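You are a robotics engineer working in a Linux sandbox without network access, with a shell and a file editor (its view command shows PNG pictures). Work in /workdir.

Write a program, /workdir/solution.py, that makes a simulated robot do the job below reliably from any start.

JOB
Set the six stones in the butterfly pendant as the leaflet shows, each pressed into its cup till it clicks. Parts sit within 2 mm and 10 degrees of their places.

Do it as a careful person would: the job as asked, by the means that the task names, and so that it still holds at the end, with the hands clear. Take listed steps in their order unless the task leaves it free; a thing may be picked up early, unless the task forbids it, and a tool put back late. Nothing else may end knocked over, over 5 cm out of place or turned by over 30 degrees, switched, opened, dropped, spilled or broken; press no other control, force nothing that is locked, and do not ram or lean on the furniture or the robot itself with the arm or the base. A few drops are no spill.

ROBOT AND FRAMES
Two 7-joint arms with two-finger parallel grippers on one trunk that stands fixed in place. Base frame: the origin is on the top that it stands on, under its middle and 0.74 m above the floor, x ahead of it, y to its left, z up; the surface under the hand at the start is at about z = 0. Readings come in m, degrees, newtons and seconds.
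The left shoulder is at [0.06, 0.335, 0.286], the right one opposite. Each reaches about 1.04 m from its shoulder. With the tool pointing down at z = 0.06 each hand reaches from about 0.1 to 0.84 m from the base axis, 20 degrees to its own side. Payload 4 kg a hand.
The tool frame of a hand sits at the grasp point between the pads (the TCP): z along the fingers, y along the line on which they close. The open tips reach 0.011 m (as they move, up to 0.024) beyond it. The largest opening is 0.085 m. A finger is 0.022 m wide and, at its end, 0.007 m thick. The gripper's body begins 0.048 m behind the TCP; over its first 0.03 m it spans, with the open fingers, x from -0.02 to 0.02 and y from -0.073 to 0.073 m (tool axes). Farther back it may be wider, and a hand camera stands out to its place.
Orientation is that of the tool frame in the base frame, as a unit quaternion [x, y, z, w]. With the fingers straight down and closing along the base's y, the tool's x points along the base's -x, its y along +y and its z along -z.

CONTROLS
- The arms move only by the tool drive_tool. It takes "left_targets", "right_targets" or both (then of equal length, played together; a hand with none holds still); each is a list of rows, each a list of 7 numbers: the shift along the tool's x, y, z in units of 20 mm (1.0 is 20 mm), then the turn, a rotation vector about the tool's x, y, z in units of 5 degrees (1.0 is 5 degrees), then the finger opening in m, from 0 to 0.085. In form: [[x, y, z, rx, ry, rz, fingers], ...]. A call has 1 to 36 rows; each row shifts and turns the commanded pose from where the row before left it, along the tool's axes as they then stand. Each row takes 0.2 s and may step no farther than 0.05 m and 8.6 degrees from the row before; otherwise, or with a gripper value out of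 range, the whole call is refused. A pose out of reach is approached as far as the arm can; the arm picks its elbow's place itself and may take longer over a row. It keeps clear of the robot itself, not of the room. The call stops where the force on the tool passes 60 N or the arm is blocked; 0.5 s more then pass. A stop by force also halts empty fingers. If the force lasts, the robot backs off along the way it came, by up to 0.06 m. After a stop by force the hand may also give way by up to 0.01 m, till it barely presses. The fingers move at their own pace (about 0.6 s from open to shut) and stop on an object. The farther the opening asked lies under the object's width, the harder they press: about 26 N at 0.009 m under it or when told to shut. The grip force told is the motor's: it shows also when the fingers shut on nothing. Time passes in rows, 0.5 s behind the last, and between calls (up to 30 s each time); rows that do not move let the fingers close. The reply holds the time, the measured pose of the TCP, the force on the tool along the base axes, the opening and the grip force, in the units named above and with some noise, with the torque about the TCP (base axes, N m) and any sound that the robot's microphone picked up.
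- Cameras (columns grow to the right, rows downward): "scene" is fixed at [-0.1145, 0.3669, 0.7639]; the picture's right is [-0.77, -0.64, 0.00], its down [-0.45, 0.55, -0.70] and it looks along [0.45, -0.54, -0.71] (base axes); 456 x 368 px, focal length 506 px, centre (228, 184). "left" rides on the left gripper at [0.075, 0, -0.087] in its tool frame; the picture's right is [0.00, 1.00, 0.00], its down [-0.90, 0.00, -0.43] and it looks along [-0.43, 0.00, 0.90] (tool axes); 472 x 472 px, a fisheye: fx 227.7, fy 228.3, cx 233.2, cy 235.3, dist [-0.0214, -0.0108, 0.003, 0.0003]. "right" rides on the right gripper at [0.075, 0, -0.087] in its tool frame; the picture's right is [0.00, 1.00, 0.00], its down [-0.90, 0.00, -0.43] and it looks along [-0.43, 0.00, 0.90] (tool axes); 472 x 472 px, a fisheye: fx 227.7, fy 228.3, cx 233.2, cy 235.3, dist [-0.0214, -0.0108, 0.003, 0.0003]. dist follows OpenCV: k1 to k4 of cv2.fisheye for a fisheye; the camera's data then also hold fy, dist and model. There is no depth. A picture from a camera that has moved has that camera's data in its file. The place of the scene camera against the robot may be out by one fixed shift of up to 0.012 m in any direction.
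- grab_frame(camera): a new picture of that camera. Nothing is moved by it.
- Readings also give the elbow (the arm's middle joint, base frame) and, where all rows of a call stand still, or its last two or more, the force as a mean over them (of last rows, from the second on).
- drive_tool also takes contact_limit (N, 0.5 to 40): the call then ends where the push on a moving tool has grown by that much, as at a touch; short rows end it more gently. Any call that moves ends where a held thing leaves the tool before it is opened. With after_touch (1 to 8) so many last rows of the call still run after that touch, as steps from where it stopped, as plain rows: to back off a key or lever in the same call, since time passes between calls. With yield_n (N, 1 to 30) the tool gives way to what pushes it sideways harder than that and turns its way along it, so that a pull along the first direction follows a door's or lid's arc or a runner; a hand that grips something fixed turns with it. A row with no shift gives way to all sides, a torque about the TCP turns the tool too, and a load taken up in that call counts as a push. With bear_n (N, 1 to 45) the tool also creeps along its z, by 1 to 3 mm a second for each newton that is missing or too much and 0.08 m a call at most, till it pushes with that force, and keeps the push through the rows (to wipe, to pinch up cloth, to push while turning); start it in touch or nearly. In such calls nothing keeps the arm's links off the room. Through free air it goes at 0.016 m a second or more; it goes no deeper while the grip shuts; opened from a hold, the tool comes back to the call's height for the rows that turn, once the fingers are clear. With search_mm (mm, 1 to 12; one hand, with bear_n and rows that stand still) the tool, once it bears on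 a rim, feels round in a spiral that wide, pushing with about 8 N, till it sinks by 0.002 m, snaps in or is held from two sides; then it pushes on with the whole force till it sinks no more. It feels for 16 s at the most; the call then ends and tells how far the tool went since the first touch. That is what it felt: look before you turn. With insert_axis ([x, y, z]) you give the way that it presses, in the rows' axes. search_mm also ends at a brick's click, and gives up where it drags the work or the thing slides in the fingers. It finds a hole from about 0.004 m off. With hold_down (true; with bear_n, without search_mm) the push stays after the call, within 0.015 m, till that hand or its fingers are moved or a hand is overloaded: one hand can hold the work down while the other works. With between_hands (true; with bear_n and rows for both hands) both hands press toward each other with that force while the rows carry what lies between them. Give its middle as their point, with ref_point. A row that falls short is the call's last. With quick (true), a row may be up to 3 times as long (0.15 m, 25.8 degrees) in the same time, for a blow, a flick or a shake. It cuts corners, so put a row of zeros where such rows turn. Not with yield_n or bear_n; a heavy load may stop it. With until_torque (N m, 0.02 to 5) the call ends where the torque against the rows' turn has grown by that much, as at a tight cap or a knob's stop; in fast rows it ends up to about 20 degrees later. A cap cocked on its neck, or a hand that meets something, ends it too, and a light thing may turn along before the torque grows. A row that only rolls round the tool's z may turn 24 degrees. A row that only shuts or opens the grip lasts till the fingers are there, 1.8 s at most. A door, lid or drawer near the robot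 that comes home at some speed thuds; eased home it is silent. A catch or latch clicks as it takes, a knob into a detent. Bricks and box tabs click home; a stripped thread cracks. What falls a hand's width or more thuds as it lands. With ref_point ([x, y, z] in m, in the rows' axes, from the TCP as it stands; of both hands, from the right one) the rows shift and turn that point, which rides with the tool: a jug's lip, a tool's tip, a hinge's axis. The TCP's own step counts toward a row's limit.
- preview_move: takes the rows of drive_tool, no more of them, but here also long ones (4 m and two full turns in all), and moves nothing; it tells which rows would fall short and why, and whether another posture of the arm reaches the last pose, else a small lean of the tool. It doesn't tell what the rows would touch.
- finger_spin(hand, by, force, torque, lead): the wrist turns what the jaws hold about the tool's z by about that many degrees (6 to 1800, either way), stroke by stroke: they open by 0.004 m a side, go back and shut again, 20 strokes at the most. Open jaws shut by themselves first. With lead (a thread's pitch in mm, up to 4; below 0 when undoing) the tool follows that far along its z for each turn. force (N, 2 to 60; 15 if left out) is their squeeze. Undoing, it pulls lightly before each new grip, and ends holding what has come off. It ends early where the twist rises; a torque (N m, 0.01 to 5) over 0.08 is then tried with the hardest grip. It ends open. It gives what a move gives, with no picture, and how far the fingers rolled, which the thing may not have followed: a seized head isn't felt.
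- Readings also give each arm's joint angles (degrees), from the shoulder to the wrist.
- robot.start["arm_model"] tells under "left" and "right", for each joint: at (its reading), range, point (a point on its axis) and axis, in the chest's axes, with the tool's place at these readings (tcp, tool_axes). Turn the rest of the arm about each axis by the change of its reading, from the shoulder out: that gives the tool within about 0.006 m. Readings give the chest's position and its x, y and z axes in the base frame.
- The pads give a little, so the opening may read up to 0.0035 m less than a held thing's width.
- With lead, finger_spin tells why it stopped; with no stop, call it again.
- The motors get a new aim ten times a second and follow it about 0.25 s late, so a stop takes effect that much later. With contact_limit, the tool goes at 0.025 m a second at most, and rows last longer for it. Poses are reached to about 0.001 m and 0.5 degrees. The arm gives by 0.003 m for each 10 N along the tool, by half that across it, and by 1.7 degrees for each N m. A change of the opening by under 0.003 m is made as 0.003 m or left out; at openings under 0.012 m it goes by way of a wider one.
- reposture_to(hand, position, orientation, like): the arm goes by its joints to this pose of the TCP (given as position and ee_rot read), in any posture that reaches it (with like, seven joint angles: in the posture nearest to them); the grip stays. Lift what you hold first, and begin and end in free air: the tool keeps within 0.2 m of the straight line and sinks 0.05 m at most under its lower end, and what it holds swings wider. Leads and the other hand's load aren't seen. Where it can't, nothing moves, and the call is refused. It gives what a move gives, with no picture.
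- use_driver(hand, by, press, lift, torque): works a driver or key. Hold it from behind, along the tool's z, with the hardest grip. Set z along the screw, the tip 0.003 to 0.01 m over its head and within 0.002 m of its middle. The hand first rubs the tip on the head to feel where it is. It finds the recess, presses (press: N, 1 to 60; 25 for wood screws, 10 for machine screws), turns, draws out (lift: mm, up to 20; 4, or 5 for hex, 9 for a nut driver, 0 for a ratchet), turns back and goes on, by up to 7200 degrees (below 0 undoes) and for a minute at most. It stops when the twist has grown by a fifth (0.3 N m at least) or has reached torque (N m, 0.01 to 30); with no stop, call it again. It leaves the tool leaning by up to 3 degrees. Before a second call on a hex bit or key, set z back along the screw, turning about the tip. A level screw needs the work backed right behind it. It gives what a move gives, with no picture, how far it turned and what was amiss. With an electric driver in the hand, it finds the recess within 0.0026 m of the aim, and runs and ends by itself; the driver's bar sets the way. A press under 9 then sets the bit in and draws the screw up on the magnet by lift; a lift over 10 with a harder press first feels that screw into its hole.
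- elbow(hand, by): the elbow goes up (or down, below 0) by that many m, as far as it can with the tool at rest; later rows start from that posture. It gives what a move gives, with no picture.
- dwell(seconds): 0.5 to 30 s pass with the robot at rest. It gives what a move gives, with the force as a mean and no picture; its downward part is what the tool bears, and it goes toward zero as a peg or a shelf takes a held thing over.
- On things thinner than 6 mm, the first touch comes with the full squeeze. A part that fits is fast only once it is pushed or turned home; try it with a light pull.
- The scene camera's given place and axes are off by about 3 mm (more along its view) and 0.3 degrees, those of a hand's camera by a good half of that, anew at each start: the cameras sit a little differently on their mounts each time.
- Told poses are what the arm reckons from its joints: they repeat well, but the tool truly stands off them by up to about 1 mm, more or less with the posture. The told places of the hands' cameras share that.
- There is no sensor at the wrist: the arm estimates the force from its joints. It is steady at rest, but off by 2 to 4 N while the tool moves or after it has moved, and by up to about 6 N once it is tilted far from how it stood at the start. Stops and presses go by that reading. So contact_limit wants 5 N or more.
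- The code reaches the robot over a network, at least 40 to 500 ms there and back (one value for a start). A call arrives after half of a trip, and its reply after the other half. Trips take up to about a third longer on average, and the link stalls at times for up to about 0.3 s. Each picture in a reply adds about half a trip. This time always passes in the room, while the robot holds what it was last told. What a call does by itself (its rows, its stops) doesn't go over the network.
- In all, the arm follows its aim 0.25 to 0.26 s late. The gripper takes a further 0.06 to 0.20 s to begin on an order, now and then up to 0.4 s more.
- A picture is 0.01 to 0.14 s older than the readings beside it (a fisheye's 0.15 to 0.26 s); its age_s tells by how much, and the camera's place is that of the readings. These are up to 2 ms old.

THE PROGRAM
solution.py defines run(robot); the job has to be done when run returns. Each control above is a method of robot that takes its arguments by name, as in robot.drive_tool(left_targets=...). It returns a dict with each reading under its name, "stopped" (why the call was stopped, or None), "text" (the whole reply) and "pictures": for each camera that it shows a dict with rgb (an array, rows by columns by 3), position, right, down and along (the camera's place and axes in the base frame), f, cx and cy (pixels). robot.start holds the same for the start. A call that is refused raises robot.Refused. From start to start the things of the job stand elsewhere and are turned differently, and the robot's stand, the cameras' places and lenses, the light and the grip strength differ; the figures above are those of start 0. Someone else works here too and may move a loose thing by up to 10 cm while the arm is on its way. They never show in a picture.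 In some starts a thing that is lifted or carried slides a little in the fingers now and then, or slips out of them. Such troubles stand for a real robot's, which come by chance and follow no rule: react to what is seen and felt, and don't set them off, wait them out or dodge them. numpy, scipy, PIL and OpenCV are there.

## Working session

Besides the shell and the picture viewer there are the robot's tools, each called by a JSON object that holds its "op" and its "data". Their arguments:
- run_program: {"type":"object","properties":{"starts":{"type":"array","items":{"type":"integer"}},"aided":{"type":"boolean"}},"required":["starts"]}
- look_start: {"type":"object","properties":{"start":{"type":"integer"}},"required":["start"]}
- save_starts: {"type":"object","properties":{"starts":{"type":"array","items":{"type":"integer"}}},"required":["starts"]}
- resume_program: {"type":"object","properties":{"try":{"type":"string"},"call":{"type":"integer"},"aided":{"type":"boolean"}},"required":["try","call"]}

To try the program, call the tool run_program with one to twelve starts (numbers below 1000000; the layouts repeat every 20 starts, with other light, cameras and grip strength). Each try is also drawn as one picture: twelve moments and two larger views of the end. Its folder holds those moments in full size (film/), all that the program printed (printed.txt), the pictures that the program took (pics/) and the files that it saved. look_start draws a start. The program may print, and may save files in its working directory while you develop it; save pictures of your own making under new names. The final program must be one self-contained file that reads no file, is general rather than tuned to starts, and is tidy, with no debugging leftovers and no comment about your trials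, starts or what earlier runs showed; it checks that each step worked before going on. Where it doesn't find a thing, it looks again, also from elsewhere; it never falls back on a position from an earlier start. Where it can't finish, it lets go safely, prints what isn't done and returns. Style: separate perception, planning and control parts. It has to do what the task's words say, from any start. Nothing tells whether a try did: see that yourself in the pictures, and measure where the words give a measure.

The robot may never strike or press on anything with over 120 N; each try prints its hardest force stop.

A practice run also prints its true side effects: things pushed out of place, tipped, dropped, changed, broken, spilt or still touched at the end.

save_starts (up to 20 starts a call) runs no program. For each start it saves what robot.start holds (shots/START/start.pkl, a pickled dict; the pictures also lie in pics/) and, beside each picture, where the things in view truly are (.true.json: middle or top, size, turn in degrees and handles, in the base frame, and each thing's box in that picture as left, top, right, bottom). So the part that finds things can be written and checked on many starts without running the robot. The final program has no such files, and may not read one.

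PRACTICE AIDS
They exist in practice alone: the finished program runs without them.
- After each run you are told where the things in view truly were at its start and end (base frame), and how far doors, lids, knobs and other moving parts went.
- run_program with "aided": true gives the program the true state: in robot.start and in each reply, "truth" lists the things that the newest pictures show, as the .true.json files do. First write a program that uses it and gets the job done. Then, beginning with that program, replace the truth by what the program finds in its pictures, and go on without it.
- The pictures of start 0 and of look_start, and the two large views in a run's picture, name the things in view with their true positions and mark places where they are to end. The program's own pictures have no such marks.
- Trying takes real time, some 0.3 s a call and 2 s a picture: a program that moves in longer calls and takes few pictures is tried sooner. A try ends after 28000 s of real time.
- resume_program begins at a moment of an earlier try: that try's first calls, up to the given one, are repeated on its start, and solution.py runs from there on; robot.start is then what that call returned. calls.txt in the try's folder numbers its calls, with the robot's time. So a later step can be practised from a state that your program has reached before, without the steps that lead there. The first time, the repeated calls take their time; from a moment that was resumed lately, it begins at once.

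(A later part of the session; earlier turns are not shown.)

```bash
cd /workdir && wc -l src/*.py && cat build.py && cat src/a_model.py
```

```text
  304 src/a_model.py
  137 src/b_perc.py
  170 src/b_perc2.py
  149 src/b_perc3.py
  166 src/c_plan0.py
  149 src/c_plan1.py
  162 src/d_ctrl.py
   99 src/dev.py
  273 src/e_job.py
   27 src/x1.py
   12 src/x2.py
 1648 total
import sys
s=''.join(open(f'/workdir/src/{f}.py').read() for f in('a_model','b_perc','b_perc2','b_perc3','c_plan0','c_plan1','d_ctrl','e_job'))
for a in sys.argv[1:]: s+=open(f'/workdir/src/{a}.py').read()
open('/workdir/solution.py','w').write(s)
compile(s,'solution.py','exec')
"""Set the six stones in the butterfly pendant, in the leaflet's order, each pressed till it clicks.

Parts: models (what the things and the hand look like), perception (pictures to poses),
planning (poses to moves), control (moves on the robot) and the job that joins them.
Lengths are in metres and angles in degrees, in the base frame unless said otherwise.
"""
from collections import Counter
from contextlib import suppress
from dataclasses import dataclass, field, replace
from functools import lru_cache
from itertools import chain, product
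from operator import attrgetter, itemgetter

import cv2
import numpy as np
from scipy import ndimage, optimize
from scipy.spatial.transform import Rotation

# ======================================================================================
# Models
# ======================================================================================

UP = np.array([0.0, 0.0, 1.0])

BOARD_HALF, BOARD_TOP = np.array([0.100, 0.220]), 0.011
FELT_HALF = np.array([0.094, 0.214])
BLOCK_HALF, BLOCK_TOP = np.array([0.0467, 0.0577]), 0.027
BEVEL = 0.0008                       # the outlines of felt and block lie this far under their tops
BLOCK_AHEAD = 0.005                  # of the board's middle, towards the butterfly's head
RIM_TOP = 0.033                      # of the cups
CUP_FLOOR = 0.0303
CLICK_TRAVEL = 0.001                 # a stone rests this much over the floor till it clicks
LEAFLET_WIDTH, LEAFLET_DEPTH, LEAFLET_HEIGHT, LEAFLET_RUN = 0.42, 0.20, 0.265, 0.125

STONE_HEIGHT, FOOT_HEIGHT, WALL_HEIGHT = 0.011, 0.0045, 0.0085
RADII = {"purple": (0.014, 0.006), "pearl": (0.006, 0.006), "pink": (0.009, 0.009), "teal": (0.012, 0.012)}
# The leaflet's steps in their order: the stone and its cup (towards the head, to the left).
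CUPS = [("purple", (-0.0099, 0.0)), ("pearl", (0.0158, 0.0)),
        ("pink", (-0.0218, 0.0215)), ("pink", (-0.0218, -0.0215)),
        ("teal", (0.0091, 0.0269)), ("teal", (0.0091, -0.0269))]

# The workplace, from the block: odds and ends stand behind the leaflet's foot, a rack hangs over
# the bench, and a wall may be at either end.
CLUTTER_BEHIND, CLUTTER_TOP = 0.21, 0.10
RACK_BEHIND, RACK_UNDERSIDE = 0.085, 0.635
WALL_ASIDE = 0.63
# The robot's trunk and arm posts: x, y, radius and height.
POSTS = ((0, 0, 0.025, 1.0), (0, 0, 0.055, 0.13), (0.05, 0, 0.035, 0.13),
         (0.06, 0.33, 0.055, 0.35), (0.06, -0.33, 0.055, 0.35))

SIDE, OTHER = {"left": 1, "right": -1}, {"left": "right", "right": "left"}
UPPER_ARM, FOREARM, WRIST_TO_TCP = 0.4208, 0.3144, 0.3095
CAMERA_MOUNT = np.array([0.075, 0.0, -0.087])
WIDE_OPEN = 0.085
PAD_HALF_WIDTH = 0.011
GRIP_SPARE, RELEASE_SPARE = 0.006, 0.004     # by which the fingers open wider than a stone


def unit(v):
    return v / np.maximum(np.linalg.norm(v, axis=-1, keepdims=True), 1e-12)


def wrapped(angle, period=360.0):
    return (angle + period / 2) % period - period / 2


def heading(v):
    return np.degrees(np.arctan2(v[..., 1], v[..., 0]))


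def about_z(yaw):
    return Rotation.from_euler("z", yaw, degrees=True).as_matrix()


def tool_axes(yaw, pitch):
    """Axes (as columns) of a tool that points down and closes along a level line.

    At yaw 0 the camera is on the robot's side; a positive pitch lifts the camera."""
    yaw, pitch = np.broadcast_arrays(np.radians(yaw), np.radians(pitch))
    cy, sy, cp, sp = np.cos(yaw), np.sin(yaw), np.cos(pitch), np.sin(pitch)
    return np.stack([np.stack([-cy * cp, -sy, -cy * sp], -1),
                     np.stack([-sy * cp, cy, -sy * sp], -1),
                     np.stack([sp, 0 * sp, -cp], -1)], -2)


def pose_axes(pose):
    """Tool poses are arrays [x, y, z, yaw, pitch], single or stacked."""
    return tool_axes(pose[..., 3], pose[..., 4])


def shifted(pose, shift):
    return pose + np.append(shift, [0.0, 0.0])


def tip_reach(opening):
    """How far the finger tips stand beyond the TCP; they swing back as they open."""
    link = 0.05715
    return 0.024 - link + np.sqrt(link ** 2 - (opening / 2 - 0.005) ** 2)


@dataclass
class Place:
    """A level frame on the bench."""
    origin: np.ndarray
    yaw: float

    def to_base(self, local):
        return np.asarray(local) @ about_z(self.yaw).T + self.origin

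    def to_local(self, points):
        return (np.asarray(points) - self.origin) @ about_z(self.yaw)


@dataclass
class Stone:
    """Its axes (columns): the long axis, the short axis, and the way from foot to dome."""
    kind: str
    centre: np.ndarray
    axes: np.ndarray = field(default_factory=lambda: np.eye(3))

    @property
    def tilt(self):
        return np.degrees(np.arccos(np.clip(self.axes[2, 2], -1, 1)))

    @property
    def radii(self):
        return np.array(RADII[self.kind])

    @property
    def oval(self):
        return self.radii[0] != self.radii[1]

    @property
    def base(self):
        return self.centre[2] - resting_height(self.kind, self.axes)

    def seen_from(self, tcp, tool):
        return Stone(self.kind, (self.centre - tcp) @ tool, tool.T @ self.axes)

    def carried_to(self, tcp, tool):
        return Stone(self.kind, tcp + tool @ self.centre, tool @ self.axes)

    def distance(self, points):
        local = (points - self.centre) @ self.axes
        scaled = np.linalg.norm(local[..., :2] / self.radii, axis=-1)
        slope = np.linalg.norm(local[..., :2] / self.radii ** 2, axis=-1) + 1e-9
        return corner_distance(np.stack([(scaled - 1) * (scaled + 1e-6) / slope,
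                                         np.abs(local[..., 2]) - STONE_HEIGHT / 2], -1))


def stone_extent(kind, way):
    """How far a stone reaches from its middle along directions given in its own axes."""
    across, along = np.linalg.norm(way[..., :2] * RADII[kind], axis=-1), way[..., 2]
    dome = (WALL_HEIGHT - STONE_HEIGHT / 2) * along + np.hypot(across, (STONE_HEIGHT - WALL_HEIGHT) * along)
    return np.where(along > 0, dome, across - STONE_HEIGHT / 2 * along)


def resting_height(kind, axes):
    """How high a stone's middle lies over a level surface that it touches."""
    return stone_extent(kind, -axes[..., 2, :])


@lru_cache
def stone_facets(kind, spacing):
    """A stone's surface in small facets: their middles, their normals times their areas, and
    which of them belong to the coloured top and not to the silver foot."""
    long, short = RADII[kind]
    arc = np.linspace(0, np.pi / 2, int(long / spacing) + 3)[1:]
    profile = np.array(
        [(share, 0) for share in np.linspace(0, 1, int(long / spacing) + 2)]
        + [(1, z) for z in np.linspace(0, FOOT_HEIGHT, int(FOOT_HEIGHT / spacing) + 2)[1:]]
        + [(1, z) for z in np.linspace(FOOT_HEIGHT, WALL_HEIGHT, int(FOOT_HEIGHT / spacing) + 2)[1:]]
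        + list(zip(np.cos(arc), WALL_HEIGHT + (STONE_HEIGHT - WALL_HEIGHT) * np.sin(arc))))
    angle = np.linspace(0, 2 * np.pi, int(2 * (long + short) / spacing))
    mesh = np.stack(np.broadcast_arrays(profile[:, :1] * long * np.cos(angle), profile[:, :1] * short * np.sin(angle),
                                        profile[:, 1:] - STONE_HEIGHT / 2), -1)
    middles = ((mesh[1:, 1:] + mesh[1:, :-1] + mesh[:-1, 1:] + mesh[:-1, :-1]) / 4).reshape(-1, 3)
    areas = np.cross(mesh[1:, 1:] - mesh[:-1, :-1], mesh[1:, :-1] - mesh[:-1, 1:]).reshape(-1, 3) / 2
    return middles, areas, middles[:, 2] > FOOT_HEIGHT - STONE_HEIGHT / 2


def corner_distance(beyond):
    """Signed distance to a box, from how far a point lies beyond each pair of its faces."""
    return np.linalg.norm(np.maximum(beyond, 0), axis=-1) + np.minimum(beyond.max(-1), 0)


@dataclass
class Bench:
    """What is known of the things on the bench."""
    block: Place
    leaflet: Place                   # middle of its front foot, x pointing behind it
    play: Place = field(default_factory=lambda: Place(np.zeros(3), 0.0))    # of the pendant on the block
    loose: list = field(default_factory=list)
    filled: list = field(default_factory=list)                              # numbers of cups
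    idle: str = None                                                        # the hand that is parked

    @property
    def board(self):
        return Place(self.block.to_base([-BLOCK_AHEAD, 0, 0]), self.block.yaw)

    @property
    def pendant(self):
        return Place(self.block.to_base(self.play.origin), self.block.yaw + self.play.yaw)

    def stone_in_cup(self, cup):
        kind, place = CUPS[cup]
        return Stone(kind, self.pendant.to_base([*place, CUP_FLOOR + STONE_HEIGHT / 2]), about_z(self.pendant.yaw))

    def seated(self):
        return [self.stone_in_cup(cup) for cup in self.filled]

    def stones(self, but=None):
        return [stone for stone in self.loose if stone is not but] + self.seated()

    def due_cups(self):
        """The open cups of the leaflet's first step that isn't done."""
        cups = [cup for cup in range(len(CUPS)) if cup not in self.filled]
        return [cup for cup in cups if CUPS[cup][0] == CUPS[cups[0]][0]]

    def parking(self, hand):
        return np.array([*self.block.origin + [0.04, 0.44 * SIDE[hand], 0.24], 60.0 * SIDE[hand], 0])

    def on_block(self, points, margin=0.0):
        return (np.abs(self.block.to_local(points)[..., :2]) < BLOCK_HALF + margin).all(-1)

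    def slabs(self):
        return ((self.board, BOARD_HALF, BOARD_TOP), (self.block, BLOCK_HALF, BLOCK_TOP),
                (self.block, BLOCK_HALF - 0.011, RIM_TOP))

    def floor(self, points):
        """Height of the level surface under these points."""
        height = np.zeros(np.shape(points)[:-1])
        for place, half, top in self.slabs():
            height = np.where((np.abs(place.to_local(points)[..., :2]) < half).all(-1), top, height)
        return height

    def ground_distance(self, points):
        distance = points[..., 2]
        for place, half, top in self.slabs():
            local = place.to_local(points)
            beyond = np.concatenate([np.abs(local[..., :2]) - half, local[..., 2:] - top], -1)
            distance = np.minimum(distance, corner_distance(beyond))
        return distance

    def leaflet_distance(self, points):
        x, y, z = np.moveaxis(self.leaflet.to_local(points), -1, 0)
        face = (z * LEAFLET_RUN - x * LEAFLET_HEIGHT) / np.hypot(LEAFLET_RUN, LEAFLET_HEIGHT)
        profile = np.maximum(np.maximum(face, x - LEAFLET_DEPTH), z - LEAFLET_HEIGHT)
        return corner_distance(np.stack([profile, np.abs(y) - LEAFLET_WIDTH / 2 - 0.01], -1))

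    def rack_distance(self, points):
        return corner_distance([self.block.origin[0] + RACK_BEHIND, RACK_UNDERSIDE] - points[..., ::2])

    def wall_distance(self, points):
        return WALL_ASIDE - np.abs(points[..., 1] - self.block.origin[1])

    def tall_distance(self, points):
        """Distance to the leaflet, to the things around the working space and to the robot's own parts."""
        x, _, z = np.moveaxis(points - self.block.origin, -1, 0)
        distance = np.minimum(self.leaflet_distance(points), self.wall_distance(points) - 0.05)
        distance = np.minimum(distance, corner_distance(np.stack([CLUTTER_BEHIND - x, z - CLUTTER_TOP], -1)))
        for px, py, radius, top in POSTS:
            beyond = np.stack([np.hypot(points[..., 0] - px, points[..., 1] - py) - radius, z - top], -1)
            distance = np.minimum(distance, corner_distance(beyond))
        if self.idle:
            x, y, z = np.moveaxis(points - self.parking(self.idle)[:3], -1, 0)
            distance = np.minimum(distance, corner_distance(np.stack([np.hypot(x, y) - 0.11, -0.02 - z], -1)))
        return distance

    def distance(self, points, but=None):
        """Distance to everything but one stone; tall things count as a little nearer."""
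        distance = np.minimum(self.ground_distance(points), self.tall_distance(points) - 0.004)
        for stone in self.stones(but):
            near = np.abs(points - stone.centre).max(-1) < 0.07
            distance[near] = np.minimum(distance[near], stone.distance(points[near]))
        return distance


@dataclass
class Arm:
    """What the planner knows of an arm: the pose that it is in, and poses that have gone wrong."""
    name: str
    aim: np.ndarray
    shunned: list = field(default_factory=list)


@lru_cache
def hand_spheres(opening):
    """The hand as spheres in the tool frame: their centres and radii."""
    tip, inner = tip_reach(opening), opening / 2
    rows = []
    for side in (-1, 1):
        for x in np.linspace(-PAD_HALF_WIDTH, PAD_HALF_WIDTH, 7):
            rows += [(x, side * y, tip, 0) for y in (inner, inner + 0.007)]
            rows.append((x, side * (inner + 0.014), tip - 0.007, 0))
        for x, back in product((-PAD_HALF_WIDTH, PAD_HALF_WIDTH), (0.004, 0.008, 0.014, 0.022, 0.032)):
            rows += [(x, side * y, tip - back, 0) for y in (inner, inner + 0.007)]
        rows += [(0, side * (inner + 0.012), tip - 0.042, 0.019), (0, side * 0.035, -0.042, 0.021),
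                 (0, side * 0.055, -0.055, 0.021), (0, side * 0.025, -0.068, 0.022),
                 (0, side * 0.045, -0.075, 0.022), (0.062, side * 0.03, -0.155, 0.03)]
    rows += [(0, 0, -0.105, 0.034), (0, 0, -0.13, 0.04), (0.08, 0, -0.099, 0.028), (0.05, 0, -0.1, 0.02)]
    rows += [(0, 0, z, 0.05) for z in (-0.17, -0.22, -0.27, -0.31)]
    rows = np.array(rows)
    return rows[:, :3], rows[:, 3]
```

```bash
cd /workdir && cat src/b_perc.py src/b_perc2.py
```

```text
# ======================================================================================
# Perception
# ======================================================================================

def ramp(value, width):
    """Evidence from -1 to 1 that a value is above zero."""
    return np.clip(value / width, -1, 1)


def climb(score, start, steps, halvings):
    """Pattern search for the highest score; score takes a stack of parameter rows."""
    best, steps = np.array(start, float), np.array(steps, float)
    moves = np.eye(len(best))[steps > 0]
    for _ in range(12 * halvings):
        trials = best + np.concatenate([[0 * best], moves, -moves]) * steps
        scores = score(trials)
        ahead, behind = np.split(scores[1:], 2)
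        slope = (ahead - behind) @ moves
        joint = best + np.outer((0.5, 1, 2), slope / max(np.abs(slope).max(), 1e-12)) * steps
        trials, scores = np.concatenate([trials, joint]), np.concatenate([scores, score(joint)])
        best = trials[scores.argmax()]
        if scores.argmax() == 0:
            steps, halvings = steps / 2, halvings - 1
            if halvings == 0:
                break
    return best, scores.max()


class View:
    """A picture with its camera, and what each pixel looks like."""

    def __init__(self, picture, tcp=None, tool=None, opening=WIDE_OPEN):
        self.lens, self.tcp, self.tool = picture, tcp, tool
        self.eye = np.array(picture["position"], float)
        left, _, right = np.linalg.svd(np.array([picture["right"], picture["down"], picture["along"]], float))
        self.axes = self.told_axes = left @ right
        self.seen = self.open_field(opening)
        self.looks = self.classify(np.asarray(picture["rgb"], np.float32))

    def remount(self, mount):
        """Place a hand's camera by its mount: a place in the tool frame and a small turn."""
        self.eye = self.tcp + self.tool @ mount[:3]
        self.axes = Rotation.from_rotvec(mount[3:]).as_matrix() @ self.told_axes
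        return self

    def project(self, points):
        x, y, z = np.moveaxis((points - self.eye).astype(np.float32) @ self.axes.T.astype(np.float32), -1, 0)
        if "dist" in self.lens:
            across = np.sqrt(x * x + y * y) + 1e-9
            angle = np.arctan2(across, z)
            scale = angle * self.distortion(angle) / across
        else:
            scale = 1 / np.maximum(z, 1e-3)
        return (self.lens["cx"] + self.lens["f"] * scale * x,
                self.lens["cy"] + self.lens.get("fy", self.lens["f"]) * scale * y)

    def rays(self, column, row):
        """Directions of these pixels of a hand's camera, in the camera's axes."""
        x, y = (column - self.lens["cx"]) / self.lens["f"], (row - self.lens["cy"]) / self.lens["fy"]
        angle = radius = np.hypot(x, y) + 1e-9
        for _ in range(8):
            angle = radius / self.distortion(angle)
        return np.stack([np.sin(angle) * x / radius, np.sin(angle) * y / radius, np.cos(angle)], -1)

    def distortion(self, angle):
        k1, k2, k3, k4 = (float(k) for k in self.lens["dist"])
        square = angle * angle
        return 1 + square * (k1 + square * (k2 + square * (k3 + square * k4)))

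    def sample(self, name, points):
        """One of the looks at these points of the room; 0 where they are not seen."""
        column, row = (np.reshape(v, (-1, v.shape[-1])).astype(np.float32) for v in self.project(points))
        return cv2.remap(self.looks[name], column, row, cv2.INTER_LINEAR).reshape(points.shape[:-1])

    def blank_fixtures(self, bench):
        """Blank what the leaflet and the robot hide, and what only looks pale because it is a fixture."""
        height, width = self.seen.shape
        row, column = np.mgrid[1.5:height:4, 1.5:width:4]
        rays = self.rays(column, row) @ self.axes

        def at(level):
            return self.eye + rays * ((level - self.eye[2]) / np.minimum(rays[..., 2:], -0.01))

        hidden = np.any([bench.tall_distance(at(level)) < 0.004 for level in np.arange(0.015, 0.15, 0.02)], axis=0)
        fixture = ((bench.tall_distance(at(0)) < 0.006)
                   | bench.on_block(at(BOARD_TOP), 0.002) | bench.on_block(at(BLOCK_TOP), 0.002))
        for names, blank in ((list(self.looks), hidden), (("pale", "grey", "pure"), fixture)):
            kept = cv2.resize(np.float32(~blank), (width, height))
            self.looks.update({name: self.looks[name] * kept for name in names})
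        return self

    def open_field(self, opening):
        """The pixels that show the room: within the lens's circle and past the fingers."""
        seen = np.ones(self.lens["rgb"].shape[:2], np.uint8)
        if self.tool is None:
            return seen
        row, column = np.indices(seen.shape)
        seen[np.hypot(column - self.lens["cx"], row - self.lens["cy"]) > 1.05 * self.lens["f"]] = 0
        seen[row > self.lens["cy"] + 0.42 * self.lens["f"]] = 0
        tip, inner = tip_reach(opening), opening / 2
        sections = ((0.011, inner, inner + 0.007, tip), (0.011, inner, inner + 0.015, tip - 0.007),
                    (0.012, inner, inner + 0.016, tip - 0.034), (0.02, inner - 0.014, inner + 0.03, tip - 0.045),
                    (0.02, 0.0, inner + 0.04, -0.06))
        for side, pair in product((-1, 1), zip(sections, sections[1:])):
            corners = np.array([(x, side * y, z) for half, near, far, z in pair
                                for x in (-half, half) for y in (near, far)])
            outline = np.stack(self.project(self.tcp + corners @ self.tool.T), -1)
            cv2.fillConvexPoly(seen, cv2.convexHull(outline.round().astype(np.int32)), 0)
        return cv2.erode(seen, np.ones((7, 7), np.uint8))

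    def classify(self, rgb):
        """Evidence for each material. Hues are told against the bench's wood, which cancels the cast."""
        red, green, blue = np.moveaxis(np.log(cv2.GaussianBlur(rgb, (0, 0), 0.6) + 4), -1, 0)
        cool, rose = -0.47 * red - 0.41 * green + 0.88 * blue, 0.88 * red - 1.35 * green + 0.47 * blue
        light = (red + green + blue) / 3
        wood = (self.seen > 0) & (cool < -0.26) & (np.abs(rose) < 0.2) & (light > 4)
        cool -= np.median(cool[wood]) if wood.sum() > 500 else -0.36
        rose -= np.median(rose[wood]) if wood.sum() > 500 else 0.03
        sheen = np.clip(np.where(cool < 0.2, cool, 0) * 400 + 128, 0, 255).astype(np.uint8)
        paler = cool - (cv2.medianBlur(sheen, 61).astype(np.float32) - 128) / 400
        level = cv2.medianBlur((np.clip(light + 0.75 * (cool > 0.48), 0, 6) * 40).astype(np.uint8), 61) / 40
        plain = ramp(0.14 - np.abs(rose), 0.05)
        wood = np.minimum(ramp(0.14 - cool, 0.05), plain)
        felt = np.minimum(ramp(cool - 0.48, 0.08), ramp(0.22 - np.abs(rose), 0.05))
        pure = (ndimage.maximum_filter(wood, 7) < 0.9) | (ndimage.maximum_filter(felt, 7) < 0.9)
        pale = np.minimum(np.minimum(ramp(paler - 0.09, 0.06), ramp(0.48 - cool, 0.08)), plain)
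        looks = {"wood": wood, "felt": felt, "pale": np.where(pure, pale, np.minimum(pale, 0)),
                 "teal": ramp(-rose - 0.24, 0.12),
                 "pink": np.minimum(ramp(rose - 0.22, 0.1), ramp(0.85 - cool - 0.85 * rose, 0.08)),
                 "purple": np.minimum(ramp(rose - 0.21, 0.1), ramp(cool - 0.95 * rose, 0.08)),
                 "tint": ramp(np.abs(rose) - 0.22, 0.1),
                 "grey": ramp(paler - 0.15 * (light - level) - 0.23, 0.06) * (paler > 0.14) * (cool < 0.45) * pure,
                 "rose": rose, "cool": np.where(cool < 0.4, paler, cool), "pure": pure & (plain > -1),
                 "light": light, "warmth": rgb[..., 0] - rgb[..., 2], "seen": 1}
        return {name: (look * self.seen).astype(np.float32) for name, look in looks.items()}


def grid(xs, ys, z=0.0):
    return np.stack(np.broadcast_arrays(np.asarray(xs)[:, None], np.asarray(ys)[None, :], z), -1)


def scattered(half_x, half_y, count, z=0.0):
    """Points strewn evenly over a rectangle, no two of them in one row or column."""
    shares = np.arange(count)[:, None] * [0.7548777, 0.5698403] % 1
    return np.column_stack([(2 * shares - 1) * [half_x, half_y], np.full(count, z)])


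def placed(trials, local):
    """Local points as they stand in the room for each trial row of x, y and yaw."""
    turned = local @ np.swapaxes(about_z(trials[:, 2]), -1, -2)
    return turned + (trials * [1, 1, 0])[:, None]


def pooled(views, name, points):
    """The mean of a look over the views that see each point."""
    seen = sum(view.sample("seen", points) for view in views)
    return sum(view.sample(name, points) for view in views) / np.maximum(seen, 1)


def find_felt(views):
    """A first, rough middle of the board from far pictures, or None."""
    cell = 0.005
    points = grid(np.arange(0.05, 0.7, cell), np.arange(-0.6, 0.6, cell), BOARD_TOP)
    felt = np.max([view.sample("felt", points) for view in views], axis=0) > 0
    labels, count = ndimage.label(ndimage.binary_opening(felt, iterations=2))
    areas = np.bincount(labels.ravel(), minlength=2)[1:] * cell ** 2
    if count == 0 or areas.max() < BOARD_HALF.prod():
        return None
    patch = points[labels == 1 + areas.argmax()]
    return (patch.min(0) + patch.max(0)) / 2 * [1, 1, 0]


def felt_match(views, trials):
    """How well the felt shows where it should for each trial place of the block, from -1 to 1."""
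    flat = scattered(0.12, 0.24, 1200, BOARD_TOP)
    on_block = (np.abs(flat[:, :2]) < BLOCK_HALF).all(-1)
    sign = np.where((np.abs(flat[:, :2] + [BLOCK_AHEAD, 0]) < FELT_HALF).all(-1) & ~on_block, 1.0, -1.0)
    flat[on_block, 2] = BLOCK_TOP
    points = placed(trials, flat)
    return pooled(views, "felt", points) @ sign / np.maximum(pooled(views, "seen", points).sum(-1), 600)


def find_block(views, near):
    """The block's place to a few millimetres, from the felt around it; None if that isn't there."""
    shifts = np.arange(-0.12, 0.121, 0.03)
    trials = np.array(list(product(near[0] + shifts, near[1] + shifts, np.arange(-90, 90, 12))))
    start = trials[felt_match(views, trials).argmax()]
    (x, y, yaw), match = climb(lambda rows: felt_match(views, rows), start, (0.012, 0.012, 4), 5)
    return Place(np.array([x, y, 0]), yaw) if match > 0.7 else None


def find_edges(view, block, span):
    """Points on the block's and the felt's outlines, and how many were looked for.

    Each is a row of its ray and of its line's outward normal (x, y), offset along that, and height."""
    across = np.linspace(-span, span, 81)
    eye = block.to_local(view.eye)
    found, sought = [], 0
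    for (half, height, middle, sign), normal in product(
            ((BLOCK_HALF, BLOCK_TOP - BEVEL, 0.0, -1), (FELT_HALF, BOARD_TOP - BEVEL, -BLOCK_AHEAD, 1)),
            np.array([(1.0, 0, 0), (-1, 0, 0), (0, 1, 0), (0, -1, 0)])):
        tangent = np.cross(UP, normal)
        offset, length = np.abs(normal[:2]) @ half + middle * normal[0], np.abs(tangent[:2]) @ half
        if sign < 0 and eye @ normal > offset - 0.003:
            continue
        stations = (np.linspace(0.007 - length, length - 0.007, 24)[:, None] * tangent
                    + normal * offset + UP * height + middle * np.abs(tangent * [1, 0, 0]))
        points = block.to_base(stations[:, None] + across[:, None] * normal)
        rise = np.clip(sign * ndimage.gaussian_filter1d(view.sample("warmth", points), 3, order=1), 0, None)
        peak = rise.argmax(1)
        weights = np.clip(rise - 0.4 * rise.max(1, keepdims=True), 0, None) + 1e-9
        weights *= np.abs(np.arange(len(across)) - peak[:, None]) < 20
        edge = stations + normal * (weights @ across / weights.sum(1))[:, None]
        beside = block.to_base(edge[:, None] + np.array([-0.003, 0.003])[:, None] * normal * sign)
        felt = view.sample("felt", beside)
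        seen = view.sample("seen", points).min(1) > 0.99
        good = (seen & (np.abs(peak - 40) < 32) & (felt[:, 0] > 0.5) & (felt[:, 1] < -0.5)
                & (view.sample("tint", beside).max(1) < 0))
        sought += seen.sum()
        rays = view.rays(*view.project(block.to_base(edge[good])))
        found.append(np.column_stack([rays, np.tile([*normal[:2], offset, height], (len(rays), 1))]))
    return np.concatenate(found), sought


def fit_block(views, block, mount=None):
    """Fit the outlines to the views. Given the camera's mount, that is fitted along with them.

    Returns the block's place and the mount, or None if the outlines aren't where they were expected."""
    fitted = expected = np.array([*block.origin[:2], np.radians(block.yaw), 0, 0, *([] if mount is None else mount)])
    spread = np.array([0.001, 0.001, 0.02] + [0.002] * 5 + [0.004] * 3)[:len(expected)]

    def misses(values):
        place, parts = Place(np.array([*values[:2], 0]), np.degrees(values[2])), []
        for view, found in zip(views, edges):
            if mount is not None:
                view.remount(values[5:])
            rays, (normal, offset, height) = found[:, :3] @ view.axes, (found[:, 3:5], found[:, 5], found[:, 6])
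            length = (height - view.eye[2]) / rays[:, 2]
            hit = place.to_local(view.eye + rays * length[:, None])[:, :2]
            bleed = np.where(height > BOARD_TOP, values[3], values[4])
            parts.append((((hit * normal).sum(1) - offset) / length - bleed) / 0.001)
        return np.concatenate([*parts, (values - expected) / spread])

    for span in (0.008, 0.004, 0.004):
        edges, sought = zip(*(find_edges(view, block, span) for view in views))
        share = sum(map(len, edges)) / max(sum(sought), 30)
        if share < 0.45:
            return None
        fitted = optimize.least_squares(misses, fitted, loss="soft_l1", x_scale=0.001).x
        block = Place(np.array([*fitted[:2], 0]), np.degrees(fitted[2]))
        scatter = np.median(np.abs(misses(fitted)))
    fit_block.last = (fitted, round(float(scatter),2), [len(e) for e in edges], round(float(share),2))
    return (block, None if mount is None else fitted[5:]) if scatter < 2.5 else None


def find_leaflet(views, block):
    """The leaflet's place, from its pale face rising off the wood behind the board."""
    flat = scattered(0.024, 0.27, 700)
    on_face = (flat[:, 0] > 0) & (np.abs(flat[:, 1]) < LEAFLET_WIDTH / 2)
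    flat[on_face, 2] = flat[on_face, 0] * LEAFLET_HEIGHT / LEAFLET_RUN
    sign = np.where(on_face, -1.0, np.where(flat[:, 0] > 0, 1.0, 0.5))

    def score(trials):
        points = placed(trials, flat)
        return np.maximum(pooled(views, "wood", points), pooled(views, "felt", points)) @ sign / len(flat)

    x, y, _ = block.origin
    trials = np.array(list(product(x + np.arange(0.08, 0.28, 0.012), y + np.arange(-0.24, 0.25, 0.04),
                                   np.arange(-30, 31, 5))))
    (x, y, yaw), match = climb(score, trials[score(trials).argmax()], (0.006, 0.02, 2), 4)
    find_leaflet.last = match
    return Place(np.array([x, y, 0]), yaw) if match > 0.25 else None


def fit_pendant(views, block, filled=()):
    """The pendant's place on the block, from the bright ridges of its rims, and how well they show."""
    ridge, outward = [], []
    for kind, cup in CUPS:
        angle = np.linspace(0, 2 * np.pi, int(5000 * sum(RADII[kind])), endpoint=False)
        circle = np.stack([np.cos(angle), np.sin(angle), 0 * angle], -1)
        radii = np.array([*RADII[kind], 1]) + 0.0016
        ridge.append(circle * radii + [*cup, RIM_TOP])
        outward.append(unit(circle / radii))
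    ridge, outward = np.concatenate(ridge), np.concatenate(outward)
    shown = []
    for view in views:
        sight = block.to_local(view.eye) - ridge
        higher = ridge + sight / sight[:, 2:] * 0.006
        free = view.sample("seen", block.to_base(ridge)[None])[0] > 0.99
        for kind, cup in (CUPS[step] for step in filled):
            free &= np.linalg.norm((higher[:, :2] - cup) / (np.array(RADII[kind]) + 0.001), axis=1) > 1
        shown.append(free)

    def score(trials):
        total = 0
        for view, free in zip(views, shown):
            inner, top, outer = (view.sample("light", placed(trials, ridge + outward * way))
                                 for way in (-0.0011, 0, 0.0011))
            total += (np.tanh((top - inner) / 0.25) + np.tanh((top - outer) / 0.25)) @ free
        return total / max(2 * np.sum(shown), 1)

    shifts = np.linspace(-0.0016, 0.0016, 5)
    trials = np.array(list(product(shifts, shifts, np.linspace(-4, 4, 5)))) + [*block.origin[:2], block.yaw]
    (x, y, yaw), match = climb(score, trials[score(trials).argmax()], (0.0004, 0.0004, 1), 4)
    return Place(block.to_local([x, y, 0]), yaw - block.yaw), match
```

```bash
cd /workdir && cat src/b_perc3.py
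```

```text
def stone_evidence(views, kind, centres, axes, spacing, on_wood):
    """How much of the views (in square millimetres each) a stone explains in each of these poses.

    The foot is a mirror and the pearl nearly so: they look pale where they show the ceiling."""
    middles, areas, top = stone_facets(kind, spacing)
    turned = np.swapaxes(axes, -1, -2)
    points, areas = middles @ turned + centres[:, None], areas @ turned * 1e6
    normals, total = unit(areas), 0
    for view in views:
        sight = unit(view.eye - centres)[:, None]
        facing = (normals * sight).sum(-1)
        rise = 2 * facing * normals[..., 2] - sight[..., 2]
        skyward = np.clip(0.5 + 2 * rise, 0, 1)
        if kind == "pearl":
            cool = view.sample("cool", points)
            if on_wood:
                expected = np.where(top, 0.125 + 0.1 * rise, 0.14 + 0.135 * rise)
            else:
                expected = np.where(top, 0.23, 0.52 - 0.24 * skyward)
            as_ground = np.minimum(np.minimum(np.abs(cool), np.clip(0.64 - cool, 0, None)), PC)
            look = (as_ground ** 2 - np.minimum(np.abs(cool - expected), PC) ** 2) / PC ** 2
            look = look * view.sample("pure", points) + PG * view.sample("grey", points) * np.where(top, -1, 1)
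        else:
            look = np.where(top, view.sample(kind, points), FW * view.sample("pale", points) * skyward)
        total += (look * np.maximum((areas * sight).sum(-1), 0)).sum(-1)
    return total / len(views)


PG, PC, FW = 0.3, 0.18, 0.7


def stone_axes(lean, tilt, spin):
    """Axes of a stone that is spun about its own axis and tilted towards a heading."""
    return Rotation.from_euler("ZYZ", np.stack([lean, tilt, spin], -1), degrees=True).as_matrix()


def refine_stone(views, bench, stone, steps, spacing, halvings):
    """Shift and turn a stone by such steps (x, y, z; degrees about them) to fit the views.

    Where its height is free, it has to stay in touch with what it lies on."""
    on_wood = stone.base < BOARD_TOP / 2
    slack = 0.0035 if bench.on_block(stone.centre) else 0.0005

    def poses(trials):
        return trials[:, :3], Rotation.from_rotvec(trials[:, 3:], degrees=True).as_matrix() @ stone.axes

    def score(trials):
        centres, axes = poses(trials)
        value = stone_evidence(views, stone.kind, centres, axes, spacing, on_wood)
        if steps[2] > 0:
            points = stone_facets(stone.kind, 0.002)[0] @ np.swapaxes(axes, -1, -2) + centres[:, None]
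            gap = np.abs(bench.ground_distance(points).min(-1))
            value -= 50 * face_area(stone.kind) * np.clip(gap - slack, 0, None)
        return value

    best, value = climb(score, [*stone.centre, 0, 0, 0], steps, halvings)
    centres, axes = poses(best[None])
    return value, Stone(stone.kind, centres[0], axes[0])


def face_area(kind):
    return np.pi * np.prod(RADII[kind]) * 1e6


def fit_stone(views, bench, kind, near):
    """The evidence for a stone of this kind near a point, and the pose that explains the views best.

    On open ground it stands, lies on its side or is upside down; by a step or a stone it may lean."""
    oval = Stone(kind, near).oval
    levels = np.unique(bench.floor(near + scattered(1, 1, 100) * max(RADII[kind])))
    levels = np.union1d(levels, [CUP_FLOOR] if levels[-1] == RIM_TOP else [])
    propped = len(levels) > 1 or any(0.008 < np.linalg.norm(other.centre - near) < max(RADII[kind]) + other.radii[0]
                                     for other in bench.stones())
    shifts = grid(*[np.linspace(-0.006, 0.006, 5)] * 2).reshape(-1, 3)

    def best_of(leans, tilts, spins, level, free):
        rough = []
        for axes in stone_axes(*np.array(list(product(leans, tilts, spins)), float).T):
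            centres = shifts + [*near[:2], level + resting_height(kind, axes)]
            scores = stone_evidence(views, kind, centres, axes[None], 0.002, level == 0)
            rough.append((scores.max(), Stone(kind, centres[scores.argmax()], axes)))
        steps = np.array([0.001, 0.001, 0.001 * free, 6 * free, 6 * free, 6 * (len(leans) > 1)])
        closer = [refine_stone(views, bench, stone, steps, 0.002, 2)
                  for _, stone in sorted(rough, key=itemgetter(0))[-4:]]
        return max(closer, key=itemgetter(0)) + (steps, 0.94 if free else 1)

    compass = range(0, 360, 30)
    options = [best_of(compass if tilt == 90 else compass[:6 if oval else 1], [tilt], [90], level, False)
               for level, tilt in product(levels, (0, 90, 180))]
    if propped:
        options.append(best_of(compass, (25, 55, 135), (0, 45, 90, 135) if oval else [0], levels[0], True))
    finals = []
    for _, stone, steps, trust in sorted(options, key=itemgetter(0))[-3:]:
        value, stone = refine_stone(views, bench, stone, steps / 3, 0.001, 3)
        finals.append((value * trust, stone))
    fit_stone.last = finals
    return max(finals, key=itemgetter(0))


def identify(views, bench, kinds, near):
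    """The stone of one of these kinds that lies near a point, or None."""
    views = [view for view in views if view.sample("seen", near[None, None]) > 0.99]
    views = sorted(views, key=lambda view: np.linalg.norm(view.eye - near))[:4]
    fits = [fit_stone(views, bench, kind, near) for kind in kinds] if views else []
    fits = [(value, stone) for value, stone in fits if stone.distance(near * [1, 1, 0] + UP * stone.centre[2]) < 0.003]
    if not fits:
        return None
    value, stone = max(fits, key=itemgetter(0))
    least = 0.4 if stone.kind == "pearl" else 0.2 if stone.tilt > 135 else 0.05
    identify.last = value / face_area(stone.kind)
    return stone if value > least * face_area(stone.kind) else None


def spot_stones(views, bench, middle, reach):
    """The loose stones that the views show within this reach of a point."""
    cell = 0.0015
    span = np.arange(-reach - 0.03, reach + 0.03, cell)
    xs = middle[0] + span
    points = grid(xs[(xs > -0.1) & (xs < bench.block.origin[0] + CLUTTER_BEHIND)], middle[1] + span)
    points[..., 2] = bench.floor(points) + 0.008
    searched = bench.tall_distance(points) > 0.003
    for stone in bench.seated():
        searched &= stone.distance(points) > 0.001
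    within = np.linalg.norm((points - middle)[..., :2], axis=-1) < reach
    ring = np.hypot(*np.indices((33, 33)) - 16)
    ring = ((ring > 13) & (ring < 16.5)).astype(np.float32)
    kinds = {kind for cup, (kind, _) in enumerate(CUPS) if cup not in bench.filled}
    stones = []
    for look in [kind for kind in ("teal", "purple", "pink") if kind in kinds] + ["pale"]:
        strength = np.zeros(points.shape[:2], np.float32)
        for view in views:
            patch = cv2.morphologyEx(view.sample(look, points), cv2.MORPH_OPEN, np.ones((3, 3), np.uint8))
            patch = cv2.GaussianBlur(np.maximum(patch, 0) * searched, (0, 0), 0.004 / cell)
            if look == "pale":
                ground = np.maximum(view.sample("wood", points), view.sample("felt", points))
                patch *= cv2.filter2D(ground, -1, ring / ring.sum()) > 0.1
            strength = np.maximum(strength, patch)
        peaks = np.argwhere((strength == ndimage.maximum_filter(strength, 13)) & (strength > 0.2) & within)
        for peak in sorted(map(tuple, peaks), key=lambda peak: -strength[peak])[:10]:
            if all(other.distance(points[peak]) > 0.003 for other in stones):
                stone = identify(views, bench, sorted(kinds) if look == "pale" else [look], points[peak])
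                spot_stones.log.append((look, points[peak].round(3).tolist(), round(float(strength[peak]), 2), stone and stone.kind, round(float(identify.last), 2)))
                if stone and all(other.distance(stone.centre) > 0.002 for other in stones + bench.seated()):
                    stones.append(stone)
    return stones
spot_stones.log = []
identify.last = 0
```

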